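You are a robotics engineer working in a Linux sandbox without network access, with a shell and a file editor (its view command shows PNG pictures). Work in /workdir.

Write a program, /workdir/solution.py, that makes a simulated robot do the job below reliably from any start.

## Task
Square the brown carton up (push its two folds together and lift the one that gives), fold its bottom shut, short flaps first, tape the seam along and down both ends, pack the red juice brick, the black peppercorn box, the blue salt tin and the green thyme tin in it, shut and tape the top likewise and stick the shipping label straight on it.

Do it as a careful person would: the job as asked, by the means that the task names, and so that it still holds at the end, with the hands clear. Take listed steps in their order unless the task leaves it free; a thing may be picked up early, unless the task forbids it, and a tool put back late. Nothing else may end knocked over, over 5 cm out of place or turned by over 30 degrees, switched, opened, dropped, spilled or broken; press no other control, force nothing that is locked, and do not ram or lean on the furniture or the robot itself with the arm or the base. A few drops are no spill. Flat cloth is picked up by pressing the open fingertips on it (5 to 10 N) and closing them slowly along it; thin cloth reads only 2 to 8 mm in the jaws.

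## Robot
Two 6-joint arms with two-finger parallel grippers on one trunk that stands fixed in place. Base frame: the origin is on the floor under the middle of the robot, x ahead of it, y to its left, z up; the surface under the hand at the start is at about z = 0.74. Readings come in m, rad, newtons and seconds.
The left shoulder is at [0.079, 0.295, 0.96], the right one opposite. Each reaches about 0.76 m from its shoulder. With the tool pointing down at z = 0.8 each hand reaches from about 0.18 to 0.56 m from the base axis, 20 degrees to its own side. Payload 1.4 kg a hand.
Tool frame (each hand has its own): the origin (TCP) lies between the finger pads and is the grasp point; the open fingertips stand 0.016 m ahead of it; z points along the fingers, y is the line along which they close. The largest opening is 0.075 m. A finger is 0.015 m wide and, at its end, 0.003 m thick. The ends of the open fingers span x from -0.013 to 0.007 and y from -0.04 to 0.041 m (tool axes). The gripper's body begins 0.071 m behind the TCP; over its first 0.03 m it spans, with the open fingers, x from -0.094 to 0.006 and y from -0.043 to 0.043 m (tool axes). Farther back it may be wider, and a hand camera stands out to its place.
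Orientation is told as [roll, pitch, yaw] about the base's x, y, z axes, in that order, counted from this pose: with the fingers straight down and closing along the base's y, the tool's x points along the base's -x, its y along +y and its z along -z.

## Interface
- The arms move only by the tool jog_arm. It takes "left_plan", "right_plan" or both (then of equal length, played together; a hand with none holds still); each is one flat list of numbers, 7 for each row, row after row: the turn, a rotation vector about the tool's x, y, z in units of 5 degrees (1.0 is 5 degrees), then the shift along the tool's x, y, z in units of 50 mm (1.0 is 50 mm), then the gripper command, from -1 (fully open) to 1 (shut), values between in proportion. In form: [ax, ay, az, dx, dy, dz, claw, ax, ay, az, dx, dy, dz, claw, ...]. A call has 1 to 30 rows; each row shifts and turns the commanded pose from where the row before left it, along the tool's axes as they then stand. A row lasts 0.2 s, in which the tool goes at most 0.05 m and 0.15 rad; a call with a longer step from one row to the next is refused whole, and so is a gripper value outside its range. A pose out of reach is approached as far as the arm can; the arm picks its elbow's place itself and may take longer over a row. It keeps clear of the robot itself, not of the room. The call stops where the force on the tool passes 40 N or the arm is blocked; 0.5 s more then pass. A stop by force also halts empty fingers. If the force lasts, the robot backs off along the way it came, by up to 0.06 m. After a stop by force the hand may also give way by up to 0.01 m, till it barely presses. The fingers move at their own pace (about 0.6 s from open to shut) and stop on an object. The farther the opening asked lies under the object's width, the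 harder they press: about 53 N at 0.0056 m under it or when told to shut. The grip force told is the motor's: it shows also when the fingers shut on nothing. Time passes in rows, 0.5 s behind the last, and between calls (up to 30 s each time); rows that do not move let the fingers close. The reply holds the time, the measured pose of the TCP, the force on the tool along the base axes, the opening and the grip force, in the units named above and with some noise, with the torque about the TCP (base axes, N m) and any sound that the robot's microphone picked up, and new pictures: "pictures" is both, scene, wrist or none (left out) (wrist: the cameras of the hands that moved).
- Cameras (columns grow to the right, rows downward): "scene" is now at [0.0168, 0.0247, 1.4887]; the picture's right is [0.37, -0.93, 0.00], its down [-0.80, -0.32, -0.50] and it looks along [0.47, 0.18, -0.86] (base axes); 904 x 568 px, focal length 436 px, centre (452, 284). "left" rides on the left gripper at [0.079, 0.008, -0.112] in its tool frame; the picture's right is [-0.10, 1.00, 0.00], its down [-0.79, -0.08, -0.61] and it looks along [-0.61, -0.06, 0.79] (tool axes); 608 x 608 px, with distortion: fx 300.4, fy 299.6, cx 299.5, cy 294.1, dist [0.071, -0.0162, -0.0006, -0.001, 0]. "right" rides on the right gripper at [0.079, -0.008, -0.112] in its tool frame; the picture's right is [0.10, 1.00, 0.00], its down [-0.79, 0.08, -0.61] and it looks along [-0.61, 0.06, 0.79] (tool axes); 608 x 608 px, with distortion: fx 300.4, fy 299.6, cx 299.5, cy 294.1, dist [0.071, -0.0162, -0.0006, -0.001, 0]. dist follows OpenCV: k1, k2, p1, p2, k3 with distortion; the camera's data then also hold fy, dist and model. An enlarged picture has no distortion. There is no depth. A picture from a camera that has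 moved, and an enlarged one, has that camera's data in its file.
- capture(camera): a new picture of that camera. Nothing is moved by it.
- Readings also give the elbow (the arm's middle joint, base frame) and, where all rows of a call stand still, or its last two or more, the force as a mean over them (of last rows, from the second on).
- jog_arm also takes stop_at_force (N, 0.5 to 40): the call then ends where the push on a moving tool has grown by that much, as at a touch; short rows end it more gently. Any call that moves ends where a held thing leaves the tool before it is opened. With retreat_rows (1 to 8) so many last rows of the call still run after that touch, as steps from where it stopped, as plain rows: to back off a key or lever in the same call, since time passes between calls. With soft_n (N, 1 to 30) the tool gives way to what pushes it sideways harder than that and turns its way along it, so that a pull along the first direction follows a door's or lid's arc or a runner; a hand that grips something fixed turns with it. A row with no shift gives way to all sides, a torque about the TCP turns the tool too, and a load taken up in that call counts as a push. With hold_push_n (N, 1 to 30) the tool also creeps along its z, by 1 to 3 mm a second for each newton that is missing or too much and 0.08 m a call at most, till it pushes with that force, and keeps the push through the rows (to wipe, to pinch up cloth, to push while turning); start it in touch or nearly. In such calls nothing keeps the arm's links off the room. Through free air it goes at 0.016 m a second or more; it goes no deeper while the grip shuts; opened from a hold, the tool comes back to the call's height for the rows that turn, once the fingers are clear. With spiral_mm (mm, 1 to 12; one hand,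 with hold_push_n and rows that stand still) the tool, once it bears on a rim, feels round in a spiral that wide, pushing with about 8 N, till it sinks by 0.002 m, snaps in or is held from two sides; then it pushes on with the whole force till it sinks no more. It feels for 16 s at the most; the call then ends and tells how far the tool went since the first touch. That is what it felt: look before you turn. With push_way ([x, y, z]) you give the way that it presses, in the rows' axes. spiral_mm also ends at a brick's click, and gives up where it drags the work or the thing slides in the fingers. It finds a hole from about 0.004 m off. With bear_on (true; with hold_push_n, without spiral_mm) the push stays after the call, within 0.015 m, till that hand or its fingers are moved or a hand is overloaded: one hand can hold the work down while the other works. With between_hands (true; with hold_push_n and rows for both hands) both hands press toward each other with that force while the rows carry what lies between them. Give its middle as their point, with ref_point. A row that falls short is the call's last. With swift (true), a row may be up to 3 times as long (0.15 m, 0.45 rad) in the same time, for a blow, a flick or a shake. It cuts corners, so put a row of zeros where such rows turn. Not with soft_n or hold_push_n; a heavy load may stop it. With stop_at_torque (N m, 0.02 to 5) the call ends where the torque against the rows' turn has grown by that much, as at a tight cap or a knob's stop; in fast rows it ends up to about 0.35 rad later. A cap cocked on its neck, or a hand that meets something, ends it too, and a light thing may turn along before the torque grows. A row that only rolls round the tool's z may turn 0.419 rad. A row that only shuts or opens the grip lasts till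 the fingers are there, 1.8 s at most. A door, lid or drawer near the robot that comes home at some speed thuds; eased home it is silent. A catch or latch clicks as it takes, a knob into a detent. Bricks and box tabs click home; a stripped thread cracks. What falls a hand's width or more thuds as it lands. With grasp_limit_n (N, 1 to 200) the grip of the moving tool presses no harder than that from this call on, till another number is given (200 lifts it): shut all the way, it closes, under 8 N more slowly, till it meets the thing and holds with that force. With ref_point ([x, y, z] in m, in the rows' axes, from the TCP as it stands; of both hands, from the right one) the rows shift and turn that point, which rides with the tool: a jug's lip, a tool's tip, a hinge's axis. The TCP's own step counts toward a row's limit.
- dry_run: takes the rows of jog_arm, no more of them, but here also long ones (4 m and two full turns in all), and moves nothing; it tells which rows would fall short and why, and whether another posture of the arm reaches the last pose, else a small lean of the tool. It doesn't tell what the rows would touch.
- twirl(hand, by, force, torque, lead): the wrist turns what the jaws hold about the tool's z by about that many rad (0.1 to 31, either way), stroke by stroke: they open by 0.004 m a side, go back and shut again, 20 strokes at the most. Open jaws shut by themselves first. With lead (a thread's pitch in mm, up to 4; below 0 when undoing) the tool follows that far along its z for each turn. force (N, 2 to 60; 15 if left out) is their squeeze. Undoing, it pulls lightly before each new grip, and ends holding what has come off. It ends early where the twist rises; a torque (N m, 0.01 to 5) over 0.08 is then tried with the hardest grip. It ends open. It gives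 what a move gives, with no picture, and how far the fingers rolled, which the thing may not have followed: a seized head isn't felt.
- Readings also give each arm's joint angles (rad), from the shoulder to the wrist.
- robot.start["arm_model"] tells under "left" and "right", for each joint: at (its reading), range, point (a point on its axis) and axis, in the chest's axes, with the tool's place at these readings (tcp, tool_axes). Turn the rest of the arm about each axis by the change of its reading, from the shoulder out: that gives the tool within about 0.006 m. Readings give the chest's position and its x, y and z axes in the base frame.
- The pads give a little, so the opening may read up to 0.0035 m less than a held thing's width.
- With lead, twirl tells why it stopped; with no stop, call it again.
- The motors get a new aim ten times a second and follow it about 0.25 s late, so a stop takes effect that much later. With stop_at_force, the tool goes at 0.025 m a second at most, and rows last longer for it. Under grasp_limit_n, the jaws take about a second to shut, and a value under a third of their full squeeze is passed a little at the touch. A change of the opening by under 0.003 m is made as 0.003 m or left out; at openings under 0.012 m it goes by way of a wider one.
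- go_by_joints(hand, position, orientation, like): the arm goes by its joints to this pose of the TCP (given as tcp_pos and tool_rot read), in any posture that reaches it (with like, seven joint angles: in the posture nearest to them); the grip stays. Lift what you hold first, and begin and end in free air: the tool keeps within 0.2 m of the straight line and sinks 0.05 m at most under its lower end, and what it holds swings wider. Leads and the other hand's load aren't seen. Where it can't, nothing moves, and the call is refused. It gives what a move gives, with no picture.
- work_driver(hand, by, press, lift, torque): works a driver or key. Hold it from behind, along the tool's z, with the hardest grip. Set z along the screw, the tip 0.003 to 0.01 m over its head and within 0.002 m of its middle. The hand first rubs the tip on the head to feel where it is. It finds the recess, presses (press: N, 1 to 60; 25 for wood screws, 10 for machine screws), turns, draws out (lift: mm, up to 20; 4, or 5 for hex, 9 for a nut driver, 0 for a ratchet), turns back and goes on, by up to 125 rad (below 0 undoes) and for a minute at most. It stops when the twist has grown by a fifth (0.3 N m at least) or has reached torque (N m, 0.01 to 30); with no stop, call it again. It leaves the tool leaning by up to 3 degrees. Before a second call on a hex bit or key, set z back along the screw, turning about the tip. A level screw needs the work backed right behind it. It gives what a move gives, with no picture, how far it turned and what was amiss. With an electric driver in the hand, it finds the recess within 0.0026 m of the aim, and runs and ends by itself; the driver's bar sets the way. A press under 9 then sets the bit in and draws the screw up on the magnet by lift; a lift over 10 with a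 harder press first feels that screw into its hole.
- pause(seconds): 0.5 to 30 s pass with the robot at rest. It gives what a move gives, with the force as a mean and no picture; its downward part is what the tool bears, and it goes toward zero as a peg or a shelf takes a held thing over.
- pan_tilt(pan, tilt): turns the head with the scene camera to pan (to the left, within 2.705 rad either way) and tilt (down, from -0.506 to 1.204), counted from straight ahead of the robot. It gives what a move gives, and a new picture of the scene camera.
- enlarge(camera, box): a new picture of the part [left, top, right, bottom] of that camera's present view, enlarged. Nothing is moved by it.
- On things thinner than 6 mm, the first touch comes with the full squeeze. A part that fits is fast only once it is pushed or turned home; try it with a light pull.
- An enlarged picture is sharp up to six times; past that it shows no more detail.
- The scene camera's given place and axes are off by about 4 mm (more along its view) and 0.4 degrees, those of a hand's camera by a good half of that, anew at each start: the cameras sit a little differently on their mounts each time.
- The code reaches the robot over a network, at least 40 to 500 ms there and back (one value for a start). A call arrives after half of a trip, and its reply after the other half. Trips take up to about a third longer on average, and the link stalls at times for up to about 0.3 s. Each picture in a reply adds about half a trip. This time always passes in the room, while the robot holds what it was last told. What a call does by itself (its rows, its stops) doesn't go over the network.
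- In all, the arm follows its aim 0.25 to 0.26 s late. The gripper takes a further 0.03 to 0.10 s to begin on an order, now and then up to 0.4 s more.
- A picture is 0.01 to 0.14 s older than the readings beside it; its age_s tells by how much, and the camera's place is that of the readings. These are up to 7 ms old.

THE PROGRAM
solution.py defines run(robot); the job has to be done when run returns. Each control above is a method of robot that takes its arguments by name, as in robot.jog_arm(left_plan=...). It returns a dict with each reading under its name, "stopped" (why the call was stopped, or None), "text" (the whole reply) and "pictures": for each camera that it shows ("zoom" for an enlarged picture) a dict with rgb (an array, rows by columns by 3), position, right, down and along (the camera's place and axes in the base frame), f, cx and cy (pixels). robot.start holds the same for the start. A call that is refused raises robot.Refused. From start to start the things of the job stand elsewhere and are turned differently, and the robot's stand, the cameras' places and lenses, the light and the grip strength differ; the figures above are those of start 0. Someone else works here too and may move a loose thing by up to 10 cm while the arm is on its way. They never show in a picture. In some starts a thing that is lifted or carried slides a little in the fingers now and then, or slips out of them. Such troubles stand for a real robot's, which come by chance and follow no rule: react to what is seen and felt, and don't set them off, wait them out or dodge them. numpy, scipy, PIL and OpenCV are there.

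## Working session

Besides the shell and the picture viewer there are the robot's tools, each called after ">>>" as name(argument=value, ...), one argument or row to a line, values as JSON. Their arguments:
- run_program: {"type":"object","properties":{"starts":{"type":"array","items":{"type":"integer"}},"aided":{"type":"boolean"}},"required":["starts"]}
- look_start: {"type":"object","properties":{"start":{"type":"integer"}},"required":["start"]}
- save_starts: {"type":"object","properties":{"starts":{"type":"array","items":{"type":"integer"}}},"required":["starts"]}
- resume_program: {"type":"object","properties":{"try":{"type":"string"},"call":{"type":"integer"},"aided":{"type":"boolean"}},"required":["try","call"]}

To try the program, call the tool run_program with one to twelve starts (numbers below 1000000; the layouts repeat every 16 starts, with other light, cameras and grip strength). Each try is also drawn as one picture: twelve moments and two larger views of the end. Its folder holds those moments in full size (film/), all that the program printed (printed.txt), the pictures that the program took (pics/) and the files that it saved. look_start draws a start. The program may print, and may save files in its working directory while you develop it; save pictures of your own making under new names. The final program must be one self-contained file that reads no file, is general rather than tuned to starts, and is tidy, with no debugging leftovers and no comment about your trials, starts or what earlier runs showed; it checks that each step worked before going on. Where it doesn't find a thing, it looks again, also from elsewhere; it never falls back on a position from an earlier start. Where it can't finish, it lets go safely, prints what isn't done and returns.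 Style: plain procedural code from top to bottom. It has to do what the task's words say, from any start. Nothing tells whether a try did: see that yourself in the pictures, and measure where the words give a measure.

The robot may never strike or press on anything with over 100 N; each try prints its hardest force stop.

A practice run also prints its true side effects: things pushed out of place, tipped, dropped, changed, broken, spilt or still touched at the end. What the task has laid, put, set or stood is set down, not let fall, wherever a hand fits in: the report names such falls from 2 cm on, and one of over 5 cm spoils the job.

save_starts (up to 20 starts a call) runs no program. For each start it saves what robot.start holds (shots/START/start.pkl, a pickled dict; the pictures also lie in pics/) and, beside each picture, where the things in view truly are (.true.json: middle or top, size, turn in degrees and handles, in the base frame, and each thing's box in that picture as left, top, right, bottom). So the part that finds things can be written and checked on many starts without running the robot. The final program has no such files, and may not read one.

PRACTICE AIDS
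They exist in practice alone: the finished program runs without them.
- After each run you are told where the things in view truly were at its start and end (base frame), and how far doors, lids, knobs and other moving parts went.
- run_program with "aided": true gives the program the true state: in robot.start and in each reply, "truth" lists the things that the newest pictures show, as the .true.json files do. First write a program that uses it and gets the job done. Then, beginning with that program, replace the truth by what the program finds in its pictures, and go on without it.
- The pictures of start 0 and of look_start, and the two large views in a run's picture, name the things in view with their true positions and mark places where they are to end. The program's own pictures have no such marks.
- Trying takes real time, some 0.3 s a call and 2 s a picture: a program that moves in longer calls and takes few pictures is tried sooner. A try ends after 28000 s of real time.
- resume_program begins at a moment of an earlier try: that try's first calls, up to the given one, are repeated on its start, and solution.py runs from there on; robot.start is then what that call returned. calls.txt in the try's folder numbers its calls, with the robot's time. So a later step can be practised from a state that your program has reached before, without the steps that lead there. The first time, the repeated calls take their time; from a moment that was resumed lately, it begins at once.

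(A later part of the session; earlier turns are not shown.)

```bash
cd /workdir; cat src/a_arm.py
```

```text
import itertools
import re
import cv2
import numpy as np
from scipy.spatial.transform import Rotation
HANDS = ('left', 'right')
OTHER = {'left': 'right', 'right': 'left'}
TABLE = 0.74
D = np.pi / 180
S = {}
class Failed(Exception): pass
def V(*a): return np.array(a, float)
X, Y, Z = np.eye(3)
DOWN = np.diag([-1., 1., -1.])
def norm(v): return np.linalg.norm(v, axis=-1)
def unit(v): return np.asarray(v, float) / norm(v)[..., None]
def expm(w): return cv2.Rodrigues(np.asarray(w, float))[0]
def logm(R): return Rotation.from_matrix(R).as_rotvec()
def rx(a): return expm(X * a)
def ry(a): return expm(Y * a)
def rz(a): return expm(Z * a)
def wrap(a): return (a + np.pi) % (2 * np.pi) - np.pi
def heading(v): return np.arctan2(v[1], v[0])
def level(a): return V(np.cos(a), np.sin(a), 0)
def axes(z, x):
    z = unit(z); x = unit(np.asarray(x, float) - np.dot(x, z) * z)
    return np.column_stack([x, np.cross(z, x), z])
def frame(R, p):
    T = np.eye(4); T[:3, :3] = R; T[:3, 3] = p
    return T
def inv(T): return frame(T[:3, :3].T, -T[:3, :3].T @ T[:3, 3])
def at(T, *p): return np.asarray(p[0] if len(p) == 1 else p, float) @ T[:3, :3].T + T[:3, 3]
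def shifted(T, d): return frame(T[:3, :3], T[:3, 3] + d)
def between(a, b, t): return frame(a[:3, :3] @ expm(logm(a[:3, :3].T @ b[:3, :3]) * t), a[:3, 3] + (b[:3, 3] - a[:3, 3]) * t)
# ---- the arms; a pose is the frame of the fingertips
BASE = {'left': V(0.06, 0.3, 0.96), 'right': V(0.06, -0.3, 0.96)}
UPPER, FORE, FORE_BEND, LINK = 0.264, np.hypot(0.245, 0.06), np.arctan2(0.06, 0.245), 0.074
TCP = V(0, 0, -0.016)
WRIST = V(-0.044, 0, -0.1823)
LOW = V(-2.58, -1.535, 0.035, -1.535, -1.535, -2.059)
HIGH = V(2.58, 2.059, 3.054, 1.535, 1.535, 2.059)
STIFF = V(80, 80, 80, 10, 10, 10)
SAG = 0.12
S['fix'] = {h: np.zeros(24) for h in HANDS}
def dot(a, b): return np.sum(a * b, -1)
def ideal_joints(hand, T):
    T = np.asarray(T); x, z = T[..., :3, 0], T[..., :3, 2]
    w = T[..., :3, 3] + T[..., :3, :3] @ WRIST - BASE[hand]
    turn = np.arctan2(w[..., 1], w[..., 0])
    out = np.stack([np.cos(turn), np.sin(turn), 0 * turn], -1)
    swing = np.arcsin(np.clip(dot(z, np.cross(Z, out)), -1, 1))
    dip = np.arctan2(-z[..., 2], dot(z, out))
    r, h = dot(w, out) - 0.02 - LINK * np.cos(dip), w[..., 2] + LINK * np.sin(dip)
    d = np.hypot(r, h)
    bend = np.arccos(np.clip((d * d - UPPER ** 2 - FORE ** 2) / (2 * UPPER * FORE), -1, 1))
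    shoulder = np.arctan2(r, h) - np.arctan2(FORE * np.sin(bend), UPPER + FORE * np.cos(bend))
    x0 = -np.sin(dip)[..., None] * out - np.cos(dip)[..., None] * Z
    q = np.stack([turn, shoulder, bend + FORE_BEND, wrap(dip + np.pi / 2 - shoulder - bend - FORE_BEND), swing, np.arctan2(dot(np.cross(x0, x), z), dot(x0, x))], -1)
    return q, d
def ideal_links(hand, q):
    q = np.asarray(q, float)[..., None]; c, s = np.cos, np.sin
    out = c(q[..., 0, :]) * X + s(q[..., 0, :]) * Y
    lean = lambda a: s(a) * out + c(a) * Z
    a = q[..., 1, :] + q[..., 2, :]; b = a + q[..., 3, :]
    shoulder = BASE[hand] + 0.02 * out
    elbow = shoulder + UPPER * lean(q[..., 1, :])
    f = elbow + FORE * lean(a - FORE_BEND); w = f + LINK * lean(b)
    z = lean(b) * c(q[..., 4, :]) + np.cross(Z, out) * s(q[..., 4, :]); x0 = lean(b + np.pi / 2)
    x = x0 * c(q[..., 5, :]) + np.cross(z, x0) * s(q[..., 5, :])
    T = np.zeros(q.shape[:-2] + (4, 4)); T[..., 3, 3] = 1
    T[..., :3, :3] = np.stack([x, np.cross(z, x), z], -1); T[..., :3, 3] = w - T[..., :3, :3] @ WRIST
    balls = [shoulder + (elbow - shoulder) * t for t in (0.5, 0.75, 1)] + [f - t * lean(a) for t in (0.22, 0.16, 0.11, 0.055, 0)] + [w - 0.062 * x0, (w + f) / 2 - 0.03 * x0]
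    return T, np.stack(balls, -2)
ARM_RADII = V(0.06, 0.06, 0.05, 0.08, 0.045, 0.042, 0.04, 0.044, 0.04, 0.034)
def nudge(x): return frame(expm(x[:3]), x[3:])
def slack(q, fix):
    """How far the joints truly stand from their readings: a fixed part and the sag under the arm's weight."""
    a = q[..., 1] + q[..., 2]; b = a + q[..., 3]
    wrist = 1.1 * np.sin(b); elbow = wrist + 4.4 * np.sin(a - FORE_BEND)
    load = np.stack([0 * a, elbow + 7.8 * np.sin(q[..., 1]), elbow, wrist, 0.43 * np.cos(b) * np.sin(q[..., 4]), 0 * a], -1)
    return fix[:6] + (SAG + fix[6:12]) * load / STIFF
def seat(hand, fix): return shifted(nudge(fix[12:18]), BASE[hand] - expm(fix[12:15]) @ BASE[hand])
def links(hand, q, fix=None):
    """True poses for joint readings, and the middles of the balls that cover the arm."""
    fix = S['fix'][hand] if fix is None else fix; q = np.asarray(q, float)
    T, arm = ideal_links(hand, q + slack(q, fix)); B = seat(hand, fix)
    return B @ T, at(B, arm)
def fk(hand, q): return links(hand, q)[0]
def ik(hand, T):
    """Joint readings for true poses, and how far (rad) they keep from the arm's limits."""
    q, d = ideal_joints(hand, inv(seat(hand, S['fix'][hand])) @ np.asarray(T)); q = q - slack(q - slack(q, S['fix'][hand]), S['fix'][hand])
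    return q, np.minimum(np.minimum(q - LOW, HIGH - q).min(-1), (UPPER + FORE - d) * 10)
FINGER = np.array([(0.002, 0.001, -0.003, 0.003), (-0.008, 0.001, -0.003, 0.003), (0.001, 0.002, -0.016, 0.004), (-0.014, 0.002, -0.016, 0.004), (0, 0.003, -0.031, 0.005), (-0.022, 0.003, -0.031, 0.005),
                   (-0.002, 0.007, -0.051, 0.008), (-0.02, 0.007, -0.051, 0.008), (-0.038, 0.007, -0.051, 0.008), (-0.058, 0.009, -0.066, 0.01), (-0.006, 0.014, -0.076, 0.014), (-0.04, 0.014, -0.076, 0.014), (-0.078, 0.012, -0.079, 0.013)])
PALM = np.array([(-0.044, 0, -0.182, 0.033), (-0.044, 0, -0.146, 0.031), (0.085, 0, -0.138, 0.02), (0.055, 0, -0.143, 0.013), (0.033, 0, -0.145, 0.012), (0.01, 0, -0.147, 0.012)]
                + [(x, y, -0.103, 0.017) for x in (-0.078, -0.044, -0.01) for y in (-0.028, 0, 0.028)])
def hand_balls(width, held=None):
    one = FINGER + V(0, width / 2, 0, 0)
    return np.vstack([np.stack([one, one * V(1, -1, 1, 1)], 1).reshape(-1, 4), PALM] + ([] if held is None else [held]))
def balls(hand, q, width=None, fix=None):
    T, arm = links(hand, q, fix)
    b = hand_balls(S['width'][hand] if width is None else width, S['held'][hand] if fix is None else None)
    return np.concatenate([b[:, :3] @ np.swapaxes(T[..., :3, :3], -1, -2) + T[..., None, :3, 3], arm], -2), np.r_[b[:, 3], ARM_RADII]
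def carry(hand, T, b): S['held'][hand] = None if b is None else np.column_stack([at(T, b[:, :3]), b[:, 3]])
def box(T, *size): return T, V(*size) / 2
def box_gap(b, P):
    d = np.abs((P - b[0][..., None, :3, 3]) @ b[0][..., :3, :3]) - b[1]
    return norm(np.maximum(d, 0)) + np.minimum(d.max(-1), 0)
# The robot keeps its arms out of this box, as they stand by their readings.
BODY = box(frame(np.eye(3), (0, 0, 0.8)), 0.318, 0.876, 0.19)
AS_READ = np.r_[np.zeros(6), np.full(6, -SAG), np.zeros(12)]
def off_body(hand, q, width=None):
    P, r = balls(hand, q, width, AS_READ)
    return (box_gap(BODY, P) - r).min(-1)
def gap(hand, q, width=None, touch=(), skip=(), tips=16, other=None, carton=None):
    """The least room (m) round the arm. The fingertips may touch the things in touch; those in skip don't count."""
    P, r = balls(hand, q, width); least = np.full(P.shape[:-2], 1.0)
    for name, boxes in {**S['things'], **({'carton': carton} if carton else {})}.items():
        if name in skip: continue
        k = tips if name in touch else 0
        for b in boxes: least = np.minimum(least, (box_gap(b, P[..., k:, :]) - r[k:]).min(-1))
    if 'arm' not in skip:
        O, o = balls(OTHER[hand], np.reshape([joints(OTHER[hand]), S['aim'][OTHER[hand]]] if other is None else other, (-1, 6))); O, o = O.reshape(-1, 3), np.tile(o, len(O))
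        d2 = dot(P, P)[..., None] + dot(O, O) - 2 * P @ O.T
        least = np.minimum(least, (np.sqrt(np.maximum(d2, 0)) - r[:, None] - o).min((-1, -2)) - S['apart'])
    n = len(r) - len(ARM_RADII)
    own = norm(P[..., :n, None, :] - P[..., None, n:n + 3, :]) - r[:n, None] - 0.05; shoulders = norm(P[..., :n, None, :] - np.array(list(BASE.values()))) - r[:n, None] - 0.068
    return np.min([least, own.min((-1, -2)), shoulders.min((-1, -2)), off_body(hand, q, width)], 0)
def jacobian(hand, q, point=V(0, 0, 0)):
    T = fk(hand, q + 1e-4 * np.vstack([np.zeros(6), np.eye(6)]))
    p = T[:, :3, 3] + T[:, :3, :3] @ point
    return np.hstack([p[1:] - p[0], logm(T[1:, :3, :3] @ T[0, :3, :3].T)]).T / 1e-4
def give(hand, q, force, point=V(0, 0, 0)):
    """How far the soft joints yield while the hand pushes with this force, short of where the robot deems the arm blocked."""
    J = jacobian(hand, q, point)[:3]; yielded = J.T @ force / STIFF
    return yielded * min(1, 0.1 / (norm(J @ yielded) + 1e-9))
def droop(hand, Q):
    """How far the joints yield under what the hand holds."""
    return np.array([give(hand, q, *S['load'][hand]) if S['load'][hand] else 0 * q for q in Q])
def felt(hand, point=V(0, 0, 0)):
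    q = joints(hand)
    return np.linalg.lstsq(jacobian(hand, q, point)[:3].T / STIFF[:, None], S['aim'][hand] - q, rcond=None)[0]
# ---- calls
def reading(hand):
    r = S['last']; R = Rotation.from_euler('xyz', r[hand + '_tool_rot']).as_matrix() @ DOWN
    return frame(R, r[hand + '_tcp_pos'] - R @ TCP)
def pose(hand): return fk(hand, joints(hand))
def tip(hand): return pose(hand)[:3, 3]
def joints(hand): return ideal_joints(hand, reading(hand))[0]
def opening(hand): return S['last'][hand + '_opening']
def begin(robot):
    S.update(robot=robot, last=robot.start, n=0, apart=0.005, missed=[], busy=[], heard='', adrift=set(), held={h: None for h in HANDS}, load={h: None for h in HANDS}, taken={h: None for h in HANDS}, rng=np.random.default_rng(0), head=np.zeros(6), at={}, kind={}, taped=np.zeros(2, bool))
    S['mount'] = {h: inv(reading(h)) @ camera_frame(robot.start['pictures'][h]) for h in HANDS if h in robot.start['pictures']}; S['size'] = 904, 568
    S['aim'], S['sent'] = [{h: joints(h) for h in HANDS} for _ in range(2)]
    S['width'] = {h: min(opening(h), 0.075) for h in HANDS}
    S['things'] = {'table': [box(frame(np.eye(3), (0.5, 0, TABLE - 0.1)), 3, 3, 0.2)], 'plate': [box(frame(np.eye(3), (0, 0, 0.87)), 0.314, 0.82, 0.05)],
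                   'mast': [box(frame(np.eye(3), (-0.04, 0, 1.25)), 0.08, 0.08, 0.7)]}
def call(name, **kw):
    S['n'] += 1  # dev
    try: r = getattr(S['robot'], name)(**kw)
    except S['robot'].Refused as error: raise Failed('the robot refuses: %s' % error)
    if 'left_tcp_pos' in r: S['last'] = r
    S['heard'] += ' '.join(re.findall('heard:(.*)', r['text']))
    truth()  # dev
    return r
def note(hand, sent): S['sent'][hand] = sent; S['aim'][hand] = sent - droop(hand, [sent - droop(hand, [sent])[0]])[0]
def play(ways, speed=0.24, widths=None, rest=0, **kw):
    """Send the arms' aims through lists of joint angles of equal length."""
    S['width'].update(widths or {})
    ways = {h: np.vstack([S['sent'][h], np.clip(w + droop(h, w), LOW + V(0, 0, 0.4, 0, 0, 0) + 0.02, HIGH - 0.02)]) for h, w in ways.items()}
    n = len(next(iter(ways.values()))); fine = np.linspace(0, n - 1, 8 * n - 7)
    along = lambda w, t: np.stack([np.interp(t, np.arange(n), c) for c in w.T], -1)
    cost = np.full(len(fine) - 1, 1e-6)
    for h, w in ways.items():
        Q = along(w, fine); T = fk(h, Q)
        turn = norm(logm(np.swapaxes(T[:-1, :3, :3], 1, 2) @ T[1:, :3, :3]))
        cost = np.max([cost, norm(np.diff(T[:, :3, 3] + T[:, :3, :3] @ TCP, axis=0)) / 0.2 / speed, turn / min(0.14, speed * 1.2), np.abs(np.diff(Q, axis=0)).max(1) / 0.2], 0)
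    total = np.r_[0, np.cumsum(cost)]
    times = np.r_[np.interp(np.linspace(0, total[-1], int(np.ceil(total[-1] * 1.03)) + 1), total, fine), [n - 1] * rest]
    ways = {h: along(w, times) for h, w in ways.items()}
    for i in range(0, len(times) - 1, 30):
        plans = {}
        for h, w in ways.items():
            T = ideal_links(h, w[i:i + 31])[0] @ frame(np.eye(3), TCP); step = np.linalg.inv(T[:-1]) @ T[1:]
            claw = np.full(len(step), np.clip(1 - S['width'][h] / 0.0375, -1, 1))
            plans[h + '_plan'] = np.column_stack([logm(step[:, :3, :3]) / (5 * D), step[:, :3, 3] / 0.05, claw]).ravel().tolist()
        r = call('jog_arm', **plans, **kw)
        for h, w in ways.items(): note(h, w[i:i + 31][-1])
        extra = [l for l in r['text'].split('\n') if not l.startswith(('t:', 'left_', 'right_', 'chest', 'head', 'stops so far', 'left joints', 'right joints'))]  # dev
        P('#%d t=%.1f' % (S['n'], r['t']), ' | '.join('%s p=%s F=%s o=%.4f' % (h[0], tip(h), np.round(felt(h), 1), opening(h)) for h in ways), *extra)  # dev
        if r['stopped'] or 'out of reach' in r['text']:
            P('!!', r['stopped'], *[(np.round(w[i], 2), np.round(w[min(i + int(re.search(r'row (\d+)', r['stopped'] or r['text'])[1]), len(w) - 1)], 2), np.round(joints(h), 2), r[h + '_joint angles']) for h, w in ways.items() if r['stopped']])  # dev
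            bearing = {h: [S['aim'][h]] for h in HANDS if h not in ways and norm(felt(h)) > 3}
            row = min(i + int(re.search(r'row (\d+)', r['stopped'] or r['text'])[1]), len(times) - 1)
            for h in HANDS if r['stopped'] else ways: note(h, joints(h) if r['stopped'] else ways[h][row - ("robot's body" in r['text'])]); S['adrift'].add(h)
            P('   ft', *[S['last'][h + '_ft_force'] for h in HANDS])  # dev
            if 'left the tool' in r['text'] and all(S['held'][h] is None for h in ways):
                if bearing: play(bearing)
                return play({h: w[row:] for h, w in ways.items()}, speed, **kw)
            short = re.search(r'short by ([\d.]+) m and ([\d.]+) rad', r['text'])
            if r['stopped'] or not short or float(short[1]) > 0.01 or float(short[2]) > 0.15:
                S['apart'] += 0.008 * ('other arm' in r['text'])
                raise Failed(r['stopped'] or 'out of reach')
            return play({h: w[row + 1:] for h, w in ways.items()}, speed, **kw) if row + 1 < len(times) else r
    return r
def line(hand, poses, start=None, step=0.012):
    """Joint angles along straight lines through the poses."""
    way, a = [], fk(hand, S['aim'][hand]) if start is None else start
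    for b in poses:
        n = int(max(norm(b[:3, 3] - a[:3, 3]) / step, norm(logm(a[:3, :3].T @ b[:3, :3])) / 0.08)) + 1
        way += [between(a, b, (k + 1) / n) for k in range(n)]; a = b
    q, m = ik(hand, way)
    if m.min() < 0: P('UNREACHABLE', hand, q[m.argmin()], m.min())  # dev
    return q
def go(hand, *poses, speed=0.1, width=None, **kw):
    return play({hand: line(hand, poses)}, speed, None if width is None else {hand: width}, **kw)
def jaws(hand, width, **kw): return play({hand: [S['aim'][hand]]}, widths={hand: width}, **kw)
def bear(hand, T, force=0 * Z, point=0 * Z):
    """The aims with which the hand stands at these poses while it pushes with these forces, or with less where the aims would lie in the robot's body."""
    q = ik(hand, np.reshape(T, (-1, 4, 4)))[0]; aims = [a + np.outer(np.linspace(1, 0.4, 7), give(hand, a, f, point)) for a, f in zip(q, np.broadcast_to(force, (len(q), 3)))]
    return [Q[np.minimum(off_body(hand, Q), 0.004).argmax()] for Q in aims]
def push(hand, T, force, speed=0.06, point=0 * Z, **kw): return play({hand: bear(hand, T, force, point)}, speed, **kw)
def servo(hand, T, times=2, speed=0.06, limit=15):
    """Go to a pose, making up for what the joints lag, with no more than this force."""
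    goal = ik(hand, T)[0]; off = S['aim'][hand] - joints(hand)
    for i in range(times):
        if i: off = S['aim'][hand] - goal + 0.9 * (goal - joints(hand))
        force = norm(np.linalg.lstsq(jacobian(hand, goal)[:3].T / STIFF[:, None], off, rcond=None)[0])
        play({hand: [goal + off * min(1, limit / (force + 1e-9))]}, speed)
def route(hand, a, b, room=0.025, **kw):
    """A free way through joint space from a to b; near its ends it may be as tight as they are."""
    ends = gap(hand, np.array([a, b]), **kw); rng = S['rng']
    def free(u, v):
        Q = np.linspace(u, v, int(np.abs(u - v).max() / 0.04) + 2)
        need = np.minimum(room, np.minimum(ends[0] - 0.002 + 0.05 * norm(Q - a), ends[1] - 0.002 + 0.05 * norm(Q - b)))
        return (gap(hand, Q, **kw) >= need).all()
    if free(a, b): return [b]
    trees = [[(a, None)], [(b, None)]]
    def trace(node): return [] if node is None else trace(node[1]) + [node[0]]
    for k in range(1200):
        one, two = trees[k % 2], trees[1 - k % 2]
        goal = np.clip(a + (b - a) * rng.random() + rng.normal(size=6) * rng.choice([0.2, 0.5, 1.0]) + V(0, -0.2, 0, 0, 0, 0), LOW + V(0.1, 0.8, 0.7, 0.1, 0.3, 0.1), HIGH - V(0.1, 0.1, 0.3, 0.1, 0.3, 0.1))
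        near = min(one, key=lambda n: norm(n[0] - goal)); q = near[0] + (goal - near[0]) * min(1, 0.5 / norm(goal - near[0]))
        if not free(near[0], q): continue
        one.append((q, near)); meet = min(two, key=lambda n: norm(n[0] - q))
        if free(q, meet[0]):
            way = trace(one[-1]) + trace(meet)[::-1]; way = way[::-1] if k % 2 else way
            for _ in range(30):
                way = [p for u, v in zip(way, way[1:]) for p in ([u, (u + v) / 2] if len(way) < 6 else [u])] + [b]
                i, j = sorted(rng.choice(len(way), 2, replace=False))
                if j > i + 1 and free(way[i], way[j]): way = way[:i + 1] + way[j:]
            return way[1:]
    if room > 0.005: return route(hand, a, b, room / 2.5, **kw)
    P('TROUBLE route', np.round(a, 2), np.round(b, 2), ends, why(hand, fk(hand, np.array([a, b])), 0.02, **kw), [f.name for f in __import__('traceback').extract_stack()[-5:-2]])  # dev
    raise Failed('no free way for the %s hand' % hand)
def travel(hand, goal, width=None, speed=0.24, **kw):
    q = ik(hand, goal)[0] if np.ndim(goal) == 2 else goal
    wide = max(S['width'][hand], width or 0) if width is None or norm(q - S['aim'][hand]) < 0.8 else width
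    play({hand: route(hand, S['aim'][hand], q, width=wide, **kw)}, speed, None if width is None else {hand: width})
    if hand in S['adrift']: settle(hand, S['sent'][hand]); S['adrift'].remove(hand)
def settle(hand, q):
    """Tell the robot outright where the hand is to stand, as rows only say how it moves."""
    T = ideal_links(hand, q)[0]; turn = Rotation.from_matrix(T[:3, :3] @ DOWN).as_euler('xyz')
    call('go_by_joints', hand=hand, position=at(T, TCP).tolist(), orientation=turn.tolist(), like=list(S['last'][hand + '_joint angles'])); note(hand, q)
    P('sync', hand, np.round(felt(hand), 1), S['last']['t'], S['last']['text'][:150])  # dev
def ways(make, *ranges):
    """The lists of poses that make gives for all settings, and a small price for those that come later in their ranges."""
    index = list(itertools.product(*[range(len(r)) for r in ranges]))
    WHICH.append([[r[i] for r, i in zip(ranges, k)] for k in index])  # dev
    return np.array([make(*[r[i] for r, i in zip(ranges, k)]) for k in index]), np.sum(index, 1) * 3e-4, WHICH[-1]
def pick(hand, T, options, enough=0.02, force=None, **kw):
    """The best of these ways, laid into the frame T, and its room and reach as a share of enough; a force must not bend the wrist too far."""
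    poses = T @ options[0]; q, m = ik(hand, poses)
    score = np.minimum(m.min(1) * 0.1, (1.5 - np.abs(np.diff(q, axis=1)).max((1, 2), initial=0)) * 0.1); ok = score > 0
    if ok.any(): score[ok] = np.minimum(score[ok], gap(hand, q[ok], **kw).min(1))
    if force is not None: score[ok] = np.minimum(score[ok], [0.07 * (0.22 - norm(force @ jacobian(hand, Q[len(Q) // 2])[:3] / STIFF)) for Q in q[ok]])
    score = np.minimum(score, enough) - ~ok; k = (score - options[1]).argmax()
    if not S.get('quiet'): P('  chose', hand, options[2][k], round(score[k], 4), why(hand, poses[k], enough, **kw))  # dev
    return poses[k], score[k] / enough
def aim_axes(lean, toward, camera):
    """Fingers tilted by lean from straight down toward a heading, with the camera on the side of another heading."""
    return expm(level(toward - np.pi / 2) * lean) @ rz(camera + np.pi) @ DOWN
def tool(lean, toward, camera, *p):
    """A pose with the fingers tilted from straight down toward a heading, and the camera so far round from that heading, in degrees."""
    return frame(aim_axes(lean * D, toward * D, (toward + camera) * D), p[0] if len(p) == 1 else p)
def place(x, y, turn): return frame(rz(turn), V(x, y, TABLE))
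CORNERS = np.array(list(itertools.product((-1, 1), repeat=3)), float)
GRID = np.array(list(itertools.product(np.linspace(-1, 1, 7), np.linspace(-1, 1, 5), [0])))
def clearance(boxes, own='carton'):
    """The least room between these boards and the other things."""
    P = np.vstack([at(T, GRID * half) for T, half in boxes])
    others = [b for name, group in S['things'].items() if name != own for b in group[name == 'table':]]
    O = np.vstack([at(T, CORNERS * half) for T, half in others])
    return min([box_gap(b, P).min() for b in others] + [box_gap(b, O).min() for b in boxes])
def inside(P):
    """How far these points keep from the table's edges."""
    return (TOP[1][:2] - np.abs(at(inv(S['at']['table']), P)[..., :2])).min()
def search(rate, choices, prices):
    """The choice with the best rating less its price; a rating is 1 at most."""
    best = -np.inf, None
    quiet = S.get('quiet'); S['quiet'] = True  # dev
    for k in np.argsort(prices):
        if 1 - prices[k] <= best[0]: break
        worst = 1
        for r in rate(choices[k]):
            worst = min(worst, r)
            if worst - prices[k] <= best[0]: break
        else: best = worst - prices[k], choices[k], worst
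    S['quiet'] = quiet  # dev
    if not quiet: P('  search', np.round(best[2], 2), 'price %.2f' % (best[2] - best[0]))  # dev
    return best[1:]
```

```bash
cd /workdir; cat src/e_gun.py; cat src/j_run.py; cat src/i_label.py
```

```text
# ---- taking things, and the tape gun; its frame has x from the handle toward the roller, and z up where it lies
ROLLER, WEIGHT = V(0.1415, -0.0505, 0), V(0.02, -0.005, 0)
GUN_BALLS = np.array([(*(V(0.0345, 0.0075) + 0.027 * level(a * D)[:2]), 0, 0.035) for a in range(0, 360, 60)] + [(*ROLLER[:2], z, 0.013) for z in (-0.018, 0, 0.018)]
                     + [(0.128, -0.028, z, 0.007) for z in (-0.02, 0, 0.02)] + [(0.1, -0.025, -0.022, 0.012)] + [(x, -0.017, 0, 0.018) for x in (-0.14, -0.11, -0.08, -0.05)])
def take(hand, name, grip, width, size, force):
    """Bring the open hand over a thing, make sure with its camera that the thing is there, and grip it where it is so thick."""
    travel(hand, shifted(S['at'][name] @ grip, 0.08 * Z), width)
    pics = [look(hand)]
    if not check(name, pics, 0.012, 0.35):
        G, share, kind = find(name, pics, S['at'][name], V(0.04, 0.04))
        if share > SEEN.get(name, 0.6): set_thing(name, G, kind)
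        raise Failed('the %s does not lie as it did' % name)
    T = S['at'][name] @ grip; servo(hand, shifted(T, 0.04 * Z)); go(hand, T, speed=0.06); servo(hand, T, limit=5)
    if tip(hand)[2] - T[2, 3] > 0.006: raise Failed('the hand does not get down on the %s' % name)
    jaws(hand, 0, grasp_limit_n=force)
    if abs(opening(hand) - size) > 0.007: raise Failed('the %s is not in the hand' % name)
    S['taken'][hand] = name, S['at'].pop(name), T; del S['things'][name]
    return T
def release(hand, width):
    S['load'][hand] = S['held'][hand] = S['taken'][hand] = None; jaws(hand, width, grasp_limit_n=200)
def put_back(hand):
    """Set what the hand holds down where it was taken; if it has slipped out, it will have to be searched for."""
    name, G, T = S['taken'][hand]; width = opening(hand)
    if width > 0.008: travel(hand, shifted(T, 0.08 * Z), speed=0.15); go(hand, shifted(T, 0.015 * Z)); servo(hand, shifted(T, 0.004 * Z), limit=5); S['load'][hand] = None; go(hand, T, speed=0.05)
    release(hand, min(width + 0.024, 0.075)); set_thing(name, G)
    if width > 0.008: go(hand, shifted(T, 0.08 * Z))
# The hand's poses in the gun's frame; in the first, which is for taping, the camera is on the roller's side.
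GRIPS = [tool(lean, 0, camera, x, -0.017, 0) @ offset(0, 0, 0.018) for lean, camera, x in ((15, 0, -0.05), (15, 180, -0.06), (0, 180, -0.068), (28, 180, -0.055), (-12, 180, -0.065))]
def gun_reach(grip, *frames):
    options = ways(lambda: [shifted(grip, z * Z) for z in (0.08, 0)])
    return min(pick('right', G, options, 0.015, width=0.045, touch=['table'], skip=['gun', 'arm'])[1] for G in frames)
def take_gun(grip):
    S['grip'] = grip; T = take('right', 'gun', grip, 0.055, 0.021, 200)
    carry('right', inv(grip), GUN_BALLS); S['load']['right'] = 3.8 * Z, at(inv(grip), WEIGHT)
    go('right', shifted(T, 0.08 * Z))
    gun('lifted')  # dev
def move_gun(G):
    """Lay the gun into this frame."""
    def carry_gun():
        take_gun(search(lambda grip: [gun_reach(grip, S['at']['gun'], G)], GRIPS, np.arange(len(GRIPS)) * 0.02)[0])
        S['taken']['right'] = 'gun', G, G @ S['grip']; put_back('right')
    def there():
        park(); locate('gun')
        return norm((S['at']['gun'] - G)[:3, 3]) < 0.012 and norm((S['at']['gun'] - G)[:3, 0]) < 0.15
    if not np.allclose(G, S['at']['gun']): persist(carry_gun, there)
def gun_spot(ratings, otherwise):
    """The best frame for the gun that leaves the work these ratings; one from which it can't be taken for taping is rated otherwise."""
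    now = S['at']['gun']
    def rate(G):
        set_thing('gun', G); yield 1 if G is now else clearance(S['things']['gun'], 'gun') / 0.015
        yield max(gun_reach(GRIPS[0], G), otherwise)
        yield max(gun_reach(grip, now, G) for grip in GRIPS)
        yield max(gun_reach(grip, S['home']['gun'], G) for grip in GRIPS)
        yield from ratings()
    points = spread_over(S['at']['table'] @ offset(0, -0.15, 0.029), V(0.305, 0.28), 0.025)
    spots = [frame(rz(turn * D + heading(p - BASE['right'])), p) @ offset(*-WEIGHT) for p in points if norm(p - BASE['right']) < 0.62 for turn in range(-110, 111, 15)]
    G, rating = search(rate, [now] + spots, [0] + [0.25 - 0.5 * min(norm(at(T, GUN_BALLS[:, :3]) - V(0.43, -0.05, TABLE)).min(), 0.4) for T in spots]); set_thing('gun', now)
    P('  gun spot', np.round(G[:2, 3], 3), round(heading(G[:3, 0]) / D), round(rating, 2), 'ready', round(gun_reach(GRIPS[0], G), 1))  # dev
    return G
def clear_gun():
    """Lay the gun where it is out of the way while the carton is opened."""
    things = dict(S['things']); del S['things']['gun']; goal, rating, in_the_way = plan_room(opening_rating, *opening_spots())
    for name in in_the_way: del S['things'][name]
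    P('  opening', np.round(goal[:2, 3], 3), round(heading(goal[:3, 0]) / D), round(rating, 2), in_the_way)  # dev
    def ratings():
        yield from (r + 1 - rating for r in opening_rating(goal))
        yield sheet_path(sheet(), goal)[1]
    G = gun_spot(ratings, 0.6); S['things'] = things; move_gun(G)
def gun(tag):  # dev
    g=truth().get('red tape gun');G=pose('right')@inv(S['grip']);E=inv(G)
    P('   gun',tag,'off',(np.round(at(E,g['centre'])*1e3),round(g['yaw']-heading(G[:3,0])/D),g['tilt']) if g else None,'F',np.round(felt('right',at(inv(S['grip']),ROLLER)),1),'o',opening('right'))
# ---- the job
def work_rating(K):
    """How well the upper end can be folded and taped with the carton in this frame."""
    end = upper_end(K); left, right = sides(K, (0, 2)); flaps = turned(S['flaps'], end, {left: -47 * D, ends(K)[0]: -52 * D * end})
    creased = turned(flaps, end, {1: 48 * D, 3: 48 * D}); locked = turned(flaps, end, {1: 86 * D, 3: 86 * D, left: 44 * D})
    if end: yield clearance(panels(K, S['skew'], turned(flaps, end, {left: -85 * D}))) / 0.05
    yield from (way[1] for way in taping_ways(K, locked))
    yield from (way[1] + 0.3 for way in [*[crease_way('right', K, flaps, i) for i in (1, 3)], *locking_ways(K, creased), *long_flap_ways(K, locked, right)])
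def stand(end):
    """Stand the carton where the hands can work on it, with this end up."""
    spots = np.array(list(itertools.product(V(0.405, 0.42, 0.435) + 0.015 * end, np.arange(-0.085 + 0.04 * end, 0.06, 0.02), (160, 155, 165) + (-20, -25, -15) * end)))
    prices = 3 * norm(spots[:, :2] - V(0.42 + 0.015 * end, -0.045)) + np.abs(spots[:, 2] % 180 - 160) / 150
    def rate(K):
        yield carton_path(S['K'], K)[1]
        yield from work_rating(K)
        yield max(way[1] for way in carry_ways(K, end)) + 0.1
    S['spot'] = make_room(rate, [standing(x, y, turn * D, end) for x, y, turn in spots], prices)[0]; bring(S['spot'])
def turn_over():
    def tipped():
        measure(1, 6); K = S['K']
        if K[2, 2] < -0.7 and not tape_shows(()): set_carton(resting(K @ frame(ry(np.pi), 0 * Z), S['skew'], S['flaps']), S['skew'], S['flaps']); measure(1, 6)
        return S['K'][2, 2] > -0.7
    persist(tip_over, tipped)
    mark('tipped')  # dev
    stand(1)
STEPS = [('finding the things', survey), ('making room', clear_table), ('squaring the carton up', square_up), ('standing it bottom up', lambda: stand(0)),
         ('folding the bottom', shut_end), ('taping the bottom', tape_seam), ('turning the carton over', turn_over), ('packing', pack), ('folding the top', shut_end), ('taping the top', tape_seam),
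         ('putting the gun back', lambda: move_gun(S['home']['gun'])), ('putting the feeder back', feeder_back), ('sticking the label on', stick_label)]
def run(robot):
    begin(robot)
    first = restore()  # dev
    for k, (name, step) in enumerate(STEPS):
        if k < first or k > LAST: continue  # dev
        S['step'] = k; P('BEGIN', name, S['n'], round(S['last']['t']))  # dev
        trouble = attempt(step)
        if trouble:
            let_go(); attempt(park); print('Stopped, as %s. Not done: %s.' % (trouble, ', '.join(name for name, _ in STEPS[k:])))
            P('FAILED', name, trouble)  # dev
            return
        S['step'] = k + 1; mark('s%d' % (k + 1))  # dev
    P('DONE')  # dev
# ---- the label
def label_grip(lean, slant, camera, x, z):
    """A pose in the label's frame with the jaws on its near end, slanted to its length."""
    return tool(lean, slant, camera, 0.016 - LABEL[0] / 2 + x, 0, z)
def label_spot():
    """The frame that the label is to have on the left half of the top."""
    return seam(S['K']) @ frame(rz(np.pi), -0.032 * Y)
def label_ways(slant, camera):
    """The left hand's ways to peel the label off and to lay it down, far end first."""
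    free = LABEL[0] - 0.016; peel = (-0.045, 0), (0, 0), (-0.005, 0.03), (-0.03, 0.09)
    lay = [(free - np.sqrt(free ** 2 - min(z, 0.05) ** 2), z) for z in (0.075, 0.05, 0.035, 0.02, 0.006)] + [(-0.04, 0.015)]
    yield pick('left', S['at']['label'], ways(lambda lean: [label_grip(lean, slant, camera, *p) for p in peel], (70, 65, 60, 52)), 0.01, width=0.03, touch=['label'])
    yield pick('left', label_spot(), ways(lambda lean: [label_grip(lean, slant, camera, *p) for p in lay], (62, 56, 50)), 0.006, width=0, touch=['carton'])
def best_label_grip():
    grips = list(itertools.product(range(-45, 46, 5), (90, -90))); del S['things']['label'][1:]
    return search(lambda how: (r for _, r in label_ways(*how)), grips, [abs(slant) / 60 for slant, _ in grips])
def dabs(*places):
    """The right hand's poses over and on these places of the label."""
    options = ways(lambda lean, toward, camera: [tool(lean, toward, camera, x, y, z) for x, y in places for z in (0.025, 0)], (12, 5), (90, 45, 0, 135), range(0, 360, 45))
    return best(pick('right', label_spot(), options, 0.015, width=0.03, touch=['carton']))[0][0].reshape(-1, 2, 4, 4)
def lay_label():
    """Peel the label off its feeder, lay it on the carton, and hold it there while the fingers let go."""
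    locate('label'); slant, camera = best_label_grip()[0]; ((near, grip, *lift), _), ((above, *lay, off), _) = best(*label_ways(slant, camera))
    travel('left', near, 0.03); servo('left', near); was = S['at']['label']; pic = close_up(was[:3, 3], 0.1)
    if in_view('label', pic) and (not check('label', [pic], 0.012, 0.5) or norm((S['at']['label'] - was)[:3, 3]) > 0.006): raise Failed('the label is not where it was')
    del S['things']['label'][1:]; go('left', grip, speed=0.05); servo('left', grip, limit=5); jaws('left', 0); go('left', *lift, speed=0.06)
    lab('lifted')  # dev
    carry('left', np.eye(4), np.array([(x, 0, z, 0.03) for x in (-0.015, 0.015) for z in (0.04, 0.07)])); travel('left', above, speed=0.15); carry('left', None, None); servo('left', above)
    lab('above')  # dev
    if check('label', [close_up(was[:3, 3], 0.1)]): raise Failed('the label has stayed on its feeder')
    R = axes(above[:3, 2], label_spot()[:3, :3] @ level((90 + slant) * D))[:, [2, 0, 1]] @ ry(5 * D) @ rz(-slant * D); held = frame(R, tip('left')) @ offset(LABEL[0] / 2 - 0.016, 0, 0)
    T, share = refine([close_up(held[:3, 3], 0.12)], 'white', KINDS['label'][3], held, 0.02, 0.5)
    P('  label held', round(share, 2), np.round(at(inv(held), T[:3, 3]), 3), round(heading((inv(held) @ T)[:3, 0]) / D, 1))  # dev
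    if share > 0.6: *lay, off = held @ inv(T) @ np.array([*lay, off])
    go('left', *lay, speed=0.04); servo('left', lay[-1], limit=5); (over, hold), = dabs((0.035, 0))
    lab('laid')  # dev
    travel('right', over, 0.03); servo('right', shifted(hold, 0.012 * Z)); push('right', hold, -6 * Z)
    play({'left': bear('left', shifted(lay[-1], 0.004 * Z))}, widths={'left': 0.014}); go('left', off, speed=0.04); park('left'); lift_off('right', hold, 0.03 * Z)
    lab('free')  # dev
def label_lies():
    """Look whether the label lies straight on the top."""
    measure(); goal = label_spot(); T, share = refine([close_up(goal[:3, 3], 0.14)], 'white', KINDS['label'][3], goal, 0.02)
    P('  label lies', round(share, 2), np.round(at(inv(goal), T[:3, 3]), 3), round(heading((inv(goal) @ T)[:3, 0]) / D, 1))  # dev
    return share > 0.5 and norm((T - goal)[:3, 0]) < 10 * D
def stick_label():
    persist(lay_label, label_lies); spots = dabs(*[(x, y) for x in (0.035, 0, -0.035) for y in (0.015, -0.015)]); travel('right', spots[0][0], 0.03)
    for over, on in spots: go('right', over); push('right', on, -5 * Z); push('right', over, 0 * Z)
    lab('dabbed')  # dev
    if not label_lies(): raise Failed('the label does not lie straight')
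def lab(tag):  # dev
    T = label_spot(); t = truth().get('shipping label')
    P('   label', tag, t and (np.round(at(inv(T), t['centre']), 3), round(t['yaw'] + 90 - heading(T[:3, 0]) / D), t['tilt'], t['foot_top_z']), 'tip', np.round(at(inv(T), tip('left')), 3), np.round(felt('left'), 1), opening('left'))
```

```bash
cd /workdir; cat o.py; cat mock.py; cat b.sh; cat mm.sh; cat tr.sh
```

```text
# offline helper: from o import *; load('082_start10','surveyed'); p=pic(file)
import json,glob,time,sys,pickle,re
for f in sorted(glob.glob('src/*.py')): exec(compile(open(f).read(),f,'exec'),globals())
def P(*a): print(*a)
def load(run,name):
    s,t=pickle.loads(pickle.load(open(sorted(glob.glob('runs/'+run+'*'))[0]+'/marks.pkl','rb'))[name]);S.update(s);TR.clear();TR.update(t)
def joints(h): return S['aim'][h]
def pic(f):
    p=json.load(open(f[:-4]+'.json'));p={k:(np.array(v) if isinstance(v,list) else v) for k,v in p.items()};p['rgb']=cv2.imread(f)[:,:,::-1].copy();p=picture(p)
    if 'zoom' in f or 'scene' in f: p['T']=p['T']@nudge(S.get('head',np.zeros(6)))
    return p
def zoom_of(d,n):
    calls=[int(l.split()[0]) for l in open(d+'/calls.txt') if 'enlarge' in l];files=sorted(glob.glob(d+'/pics/*_zoom.png'),key=lambda f:int(f.split('/')[-1].split('_')[0]))
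    return files[max(k for k,c in enumerate(calls) if c<=n)]
def put(n,x,y,t): set_thing(n,frame(rz(t*D),V(x,y,TABLE+(KINDS[n][1] if n in KINDS else ITEMS[n][2]/2))))
def layout(lay,loose=False):
    load('107_start81','s1'); S.update(apart=0.005,quiet=True,missed=[]); S['fix']={h:np.zeros(24) for h in HANDS}
    if lay in '89': put('table',0.346,-0.337,-45); put('label',0.496,-0.141,-45); put('leaflet',0.392,-0.467,-45); put('gun',0.02,-0.485,-34); C=place(0.251,-0.18,-45*D)
    else: put('table',0.452,-0.377,-45); put('label',0.627,-0.218,-38); put('leaflet',0.477,-0.514,-45); put('gun',0.162,-0.557,-44); C=place(0.368,-0.245,-76*D)
    set_carton(lying(C,2*D),2*D,np.zeros((2,4)))
    if not loose:
        for n in ('gun',*ITEMS): S['things'].pop(n); S['at'].pop(n)
def opening(h): return S['width'][h]
def scene(f):
    p=json.load(open(f[:-4]+'.json'));p={k:(np.array(v) if isinstance(v,list) else v) for k,v in p.items()};p['rgb']=cv2.imread(f)[:,:,::-1].copy()
    return view('scene',p)
# mock.py run mark [last]: run the job from a mark with a perfect robot and no pictures
import sys,pickle,glob,re,time,numpy as np
from scipy.spatial.transform import Rotation as Rot
src=''.join(open(f).read() for f in sorted(glob.glob('src/*.py')))
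src=re.sub(r"(?m)^( +)if (?!min\(r\[1\]).*: raise Failed\(.*$",r'\1pass',src)
G={'__name__':'sol'};exec(compile(src,'sol','exec'),G);S=G['S'];open('/tmp/mock_src.py','w').write(src)
s,t=pickle.loads(pickle.load(open(glob.glob('runs/'+sys.argv[1]+'*')[0]+'/marks.pkl','rb'))[sys.argv[2]]);S.update(s);S['taped']=s['taped'] if np.ndim(s.get('taped')) else np.array([s['step']>5,s['step']>9]);G['TR'].update(t)
for k,v in dict(apart=0.005,missed=[],busy=[]).items(): S.setdefault(k,v)
import os
LAY=os.environ.get('LAY') or {'111_start82':'2'}.get(sys.argv[1])
def put(n,x,y,t): G['set_thing'](n,G['frame'](G['rz'](t*np.pi/180),np.array([x,y,S['at'][n][2,3]])))
if LAY=='2': put('leaflet',0.478,-0.514,-46)
if LAY=='8':
    for n,p in zip(G['ITEMS'],((0.416,-0.086,83),(0.529,-0.017,0),(0.366,-0.004,0),(0.42,0.149,-50))): put(n,*p)
V=len(sys.argv)>4;T0=[time.time()]
def P(*a):
    l=' '.join(map(str,a))
    if l.startswith('  chose'):
        if not V: return
    elif not re.match(('BEGIN|'*V+'TROUBLE|FAILED|UNREACH|DONE|  (opening|gun spot|move|tip|spot|item|shove|feeder|slot)'),l): return
    print(l.replace('np.float64','')[:170]+(' [%.0fs]'%(time.time()-T0[0]) if l[0] in 'BD' else ''),flush=True)
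class Mock:
    class Refused(Exception): pass
    def __getattr__(self,n):
        def f(**kw):
            for h in ('left','right'):
                if h+'_plan' in kw:
                    rows=np.reshape(kw[h+'_plan'],(-1,7));assert np.linalg.norm(rows[:,:3],axis=1).max()*5*np.pi/180<=0.15 and np.linalg.norm(rows[:,3:6],axis=1).max()<=1,rows
            return dict(S['last'],t=S['last']['t']+1)
        return f
S['last']={'left_joint angles':[],'right_joint angles':[],'t':0,'text':'','stopped':None,'left_tcp_pos':0,'left_opening':0.003,'right_opening':0.003};S['robot']=Mock()
G['TRUE']={h:S['aim'][h] for h in S['aim']}
def bear(hand,T,force=0,point=0): return list(G['ik'](hand,np.reshape(T,(-1,4,4)))[0])
def measure(skew=1,flaps=1,hands=G['HANDS']):
    G['park'](*hands);S.pop('before',None);return True
def roll(H,into,step,goal,tilt,hold):
    p=G['roller'](H);w=G['unit'](step);p=p+w*(goal-p@w);G['press_roller'](H,p,tilt(p),0*w,hold);S['heard']+='rip'*9
nop=lambda *a,**k:True
G.update(refine=lambda pics,c,b,T,*a:(T,1),P=P,joints=lambda h:S['aim'][h],bear=bear,measure=measure,roll=roll,**dict.fromkeys('locate check watch look close_up loc show gun lab mark label_lies report versus turn_head'.split(),nop),begin=nop,restore=lambda:S['step'],LAST=int(sys.argv[3]) if len(sys.argv)>3 else 99)
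best0=G['best']
def best(*rated):
    r=[round(float(x[1]),1) for x in rated]
    if min(r)<0.5: print('   low',sys._getframe(1).f_code.co_name,r)
    return best0(*rated)
G['best']=best
G['opening']=lambda h:0.02
G.update(track=lambda:G['seam'](S['K']),land=lambda H,p,tilt,press,hold,aside=0:G['press_roller'](H,p,tilt,0*press,hold),tape_shows=nop,squared=nop,in_view=lambda *a:False)
def is_packed(name):
    G['park']();S['at'].pop(name,None);S['things'].pop(name,None);S['things']['packed']=list(S['packed'].values());return name in S['packed']
G['is_packed']=is_packed
def mark(name): pickle.dump(pickle.dumps(({k:v for k,v in S.items() if k not in('robot','last')},{})),open('/tmp/mark_%s_%s.pkl'%(LAY or sys.argv[1],name),'wb'))
G['mark']=mark
if os.environ.get('FROM'): S.update(pickle.loads(pickle.load(open('/tmp/mark_%s_%s.pkl'%(LAY or sys.argv[1],os.environ['FROM']),'rb')))[0])
G['run'](S['robot'])
# b.sh [last step] [run mark]
L=${1:-99}; [ $# -gt 0 ] && shift; python mk.py src/*.py "$@"; sed -i "s/^LAST = 99/LAST = $L/" solution.py; python -m pyflakes solution.py 2>/dev/null; python -c "import solution"
# mm.sh mark last run... : mock runs, two at a time, one line each
m=$1; l=$2; shift; shift
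printf '%s\n' "$@" | OMP_NUM_THREADS=1 OPENBLAS_NUM_THREADS=1 xargs -P2 -I{} sh -c "python mock.py {} $m $l > /tmp/mock_{}.txt 2>&1"
for r in "$@"; do echo "$r: $(sed 's/  */ /g; s/\[ /[/g; s/ \]/]/g' /tmp/mock_$r.txt | grep -v ^Stopped | tr '\n' '|' | cut -c1-${W:-900})"; done
# tr.sh run : troubles of each start, with the step they came in
for d in runs/$1_start*; do echo "${d##*start}: $(awk '/^BEGIN/{s=$2" "$3" "$4; sub(/ [0-9]+.*/,"",s)} /^STEP/{n[s]++} /^TROUBLE|^UNREACH/{t=$0; sub(/TROUBLE /,"",t); sub(/; the commanded.*/,"",t); sub(/stopped in row [0-9]* /,"",t); if(s!=p){printf "[%s] ",s;p=s}; printf "%d:%s| ", NR, substr(t,1,52)}' $d/log.txt | cut -c1-${2:-600})"; done
```

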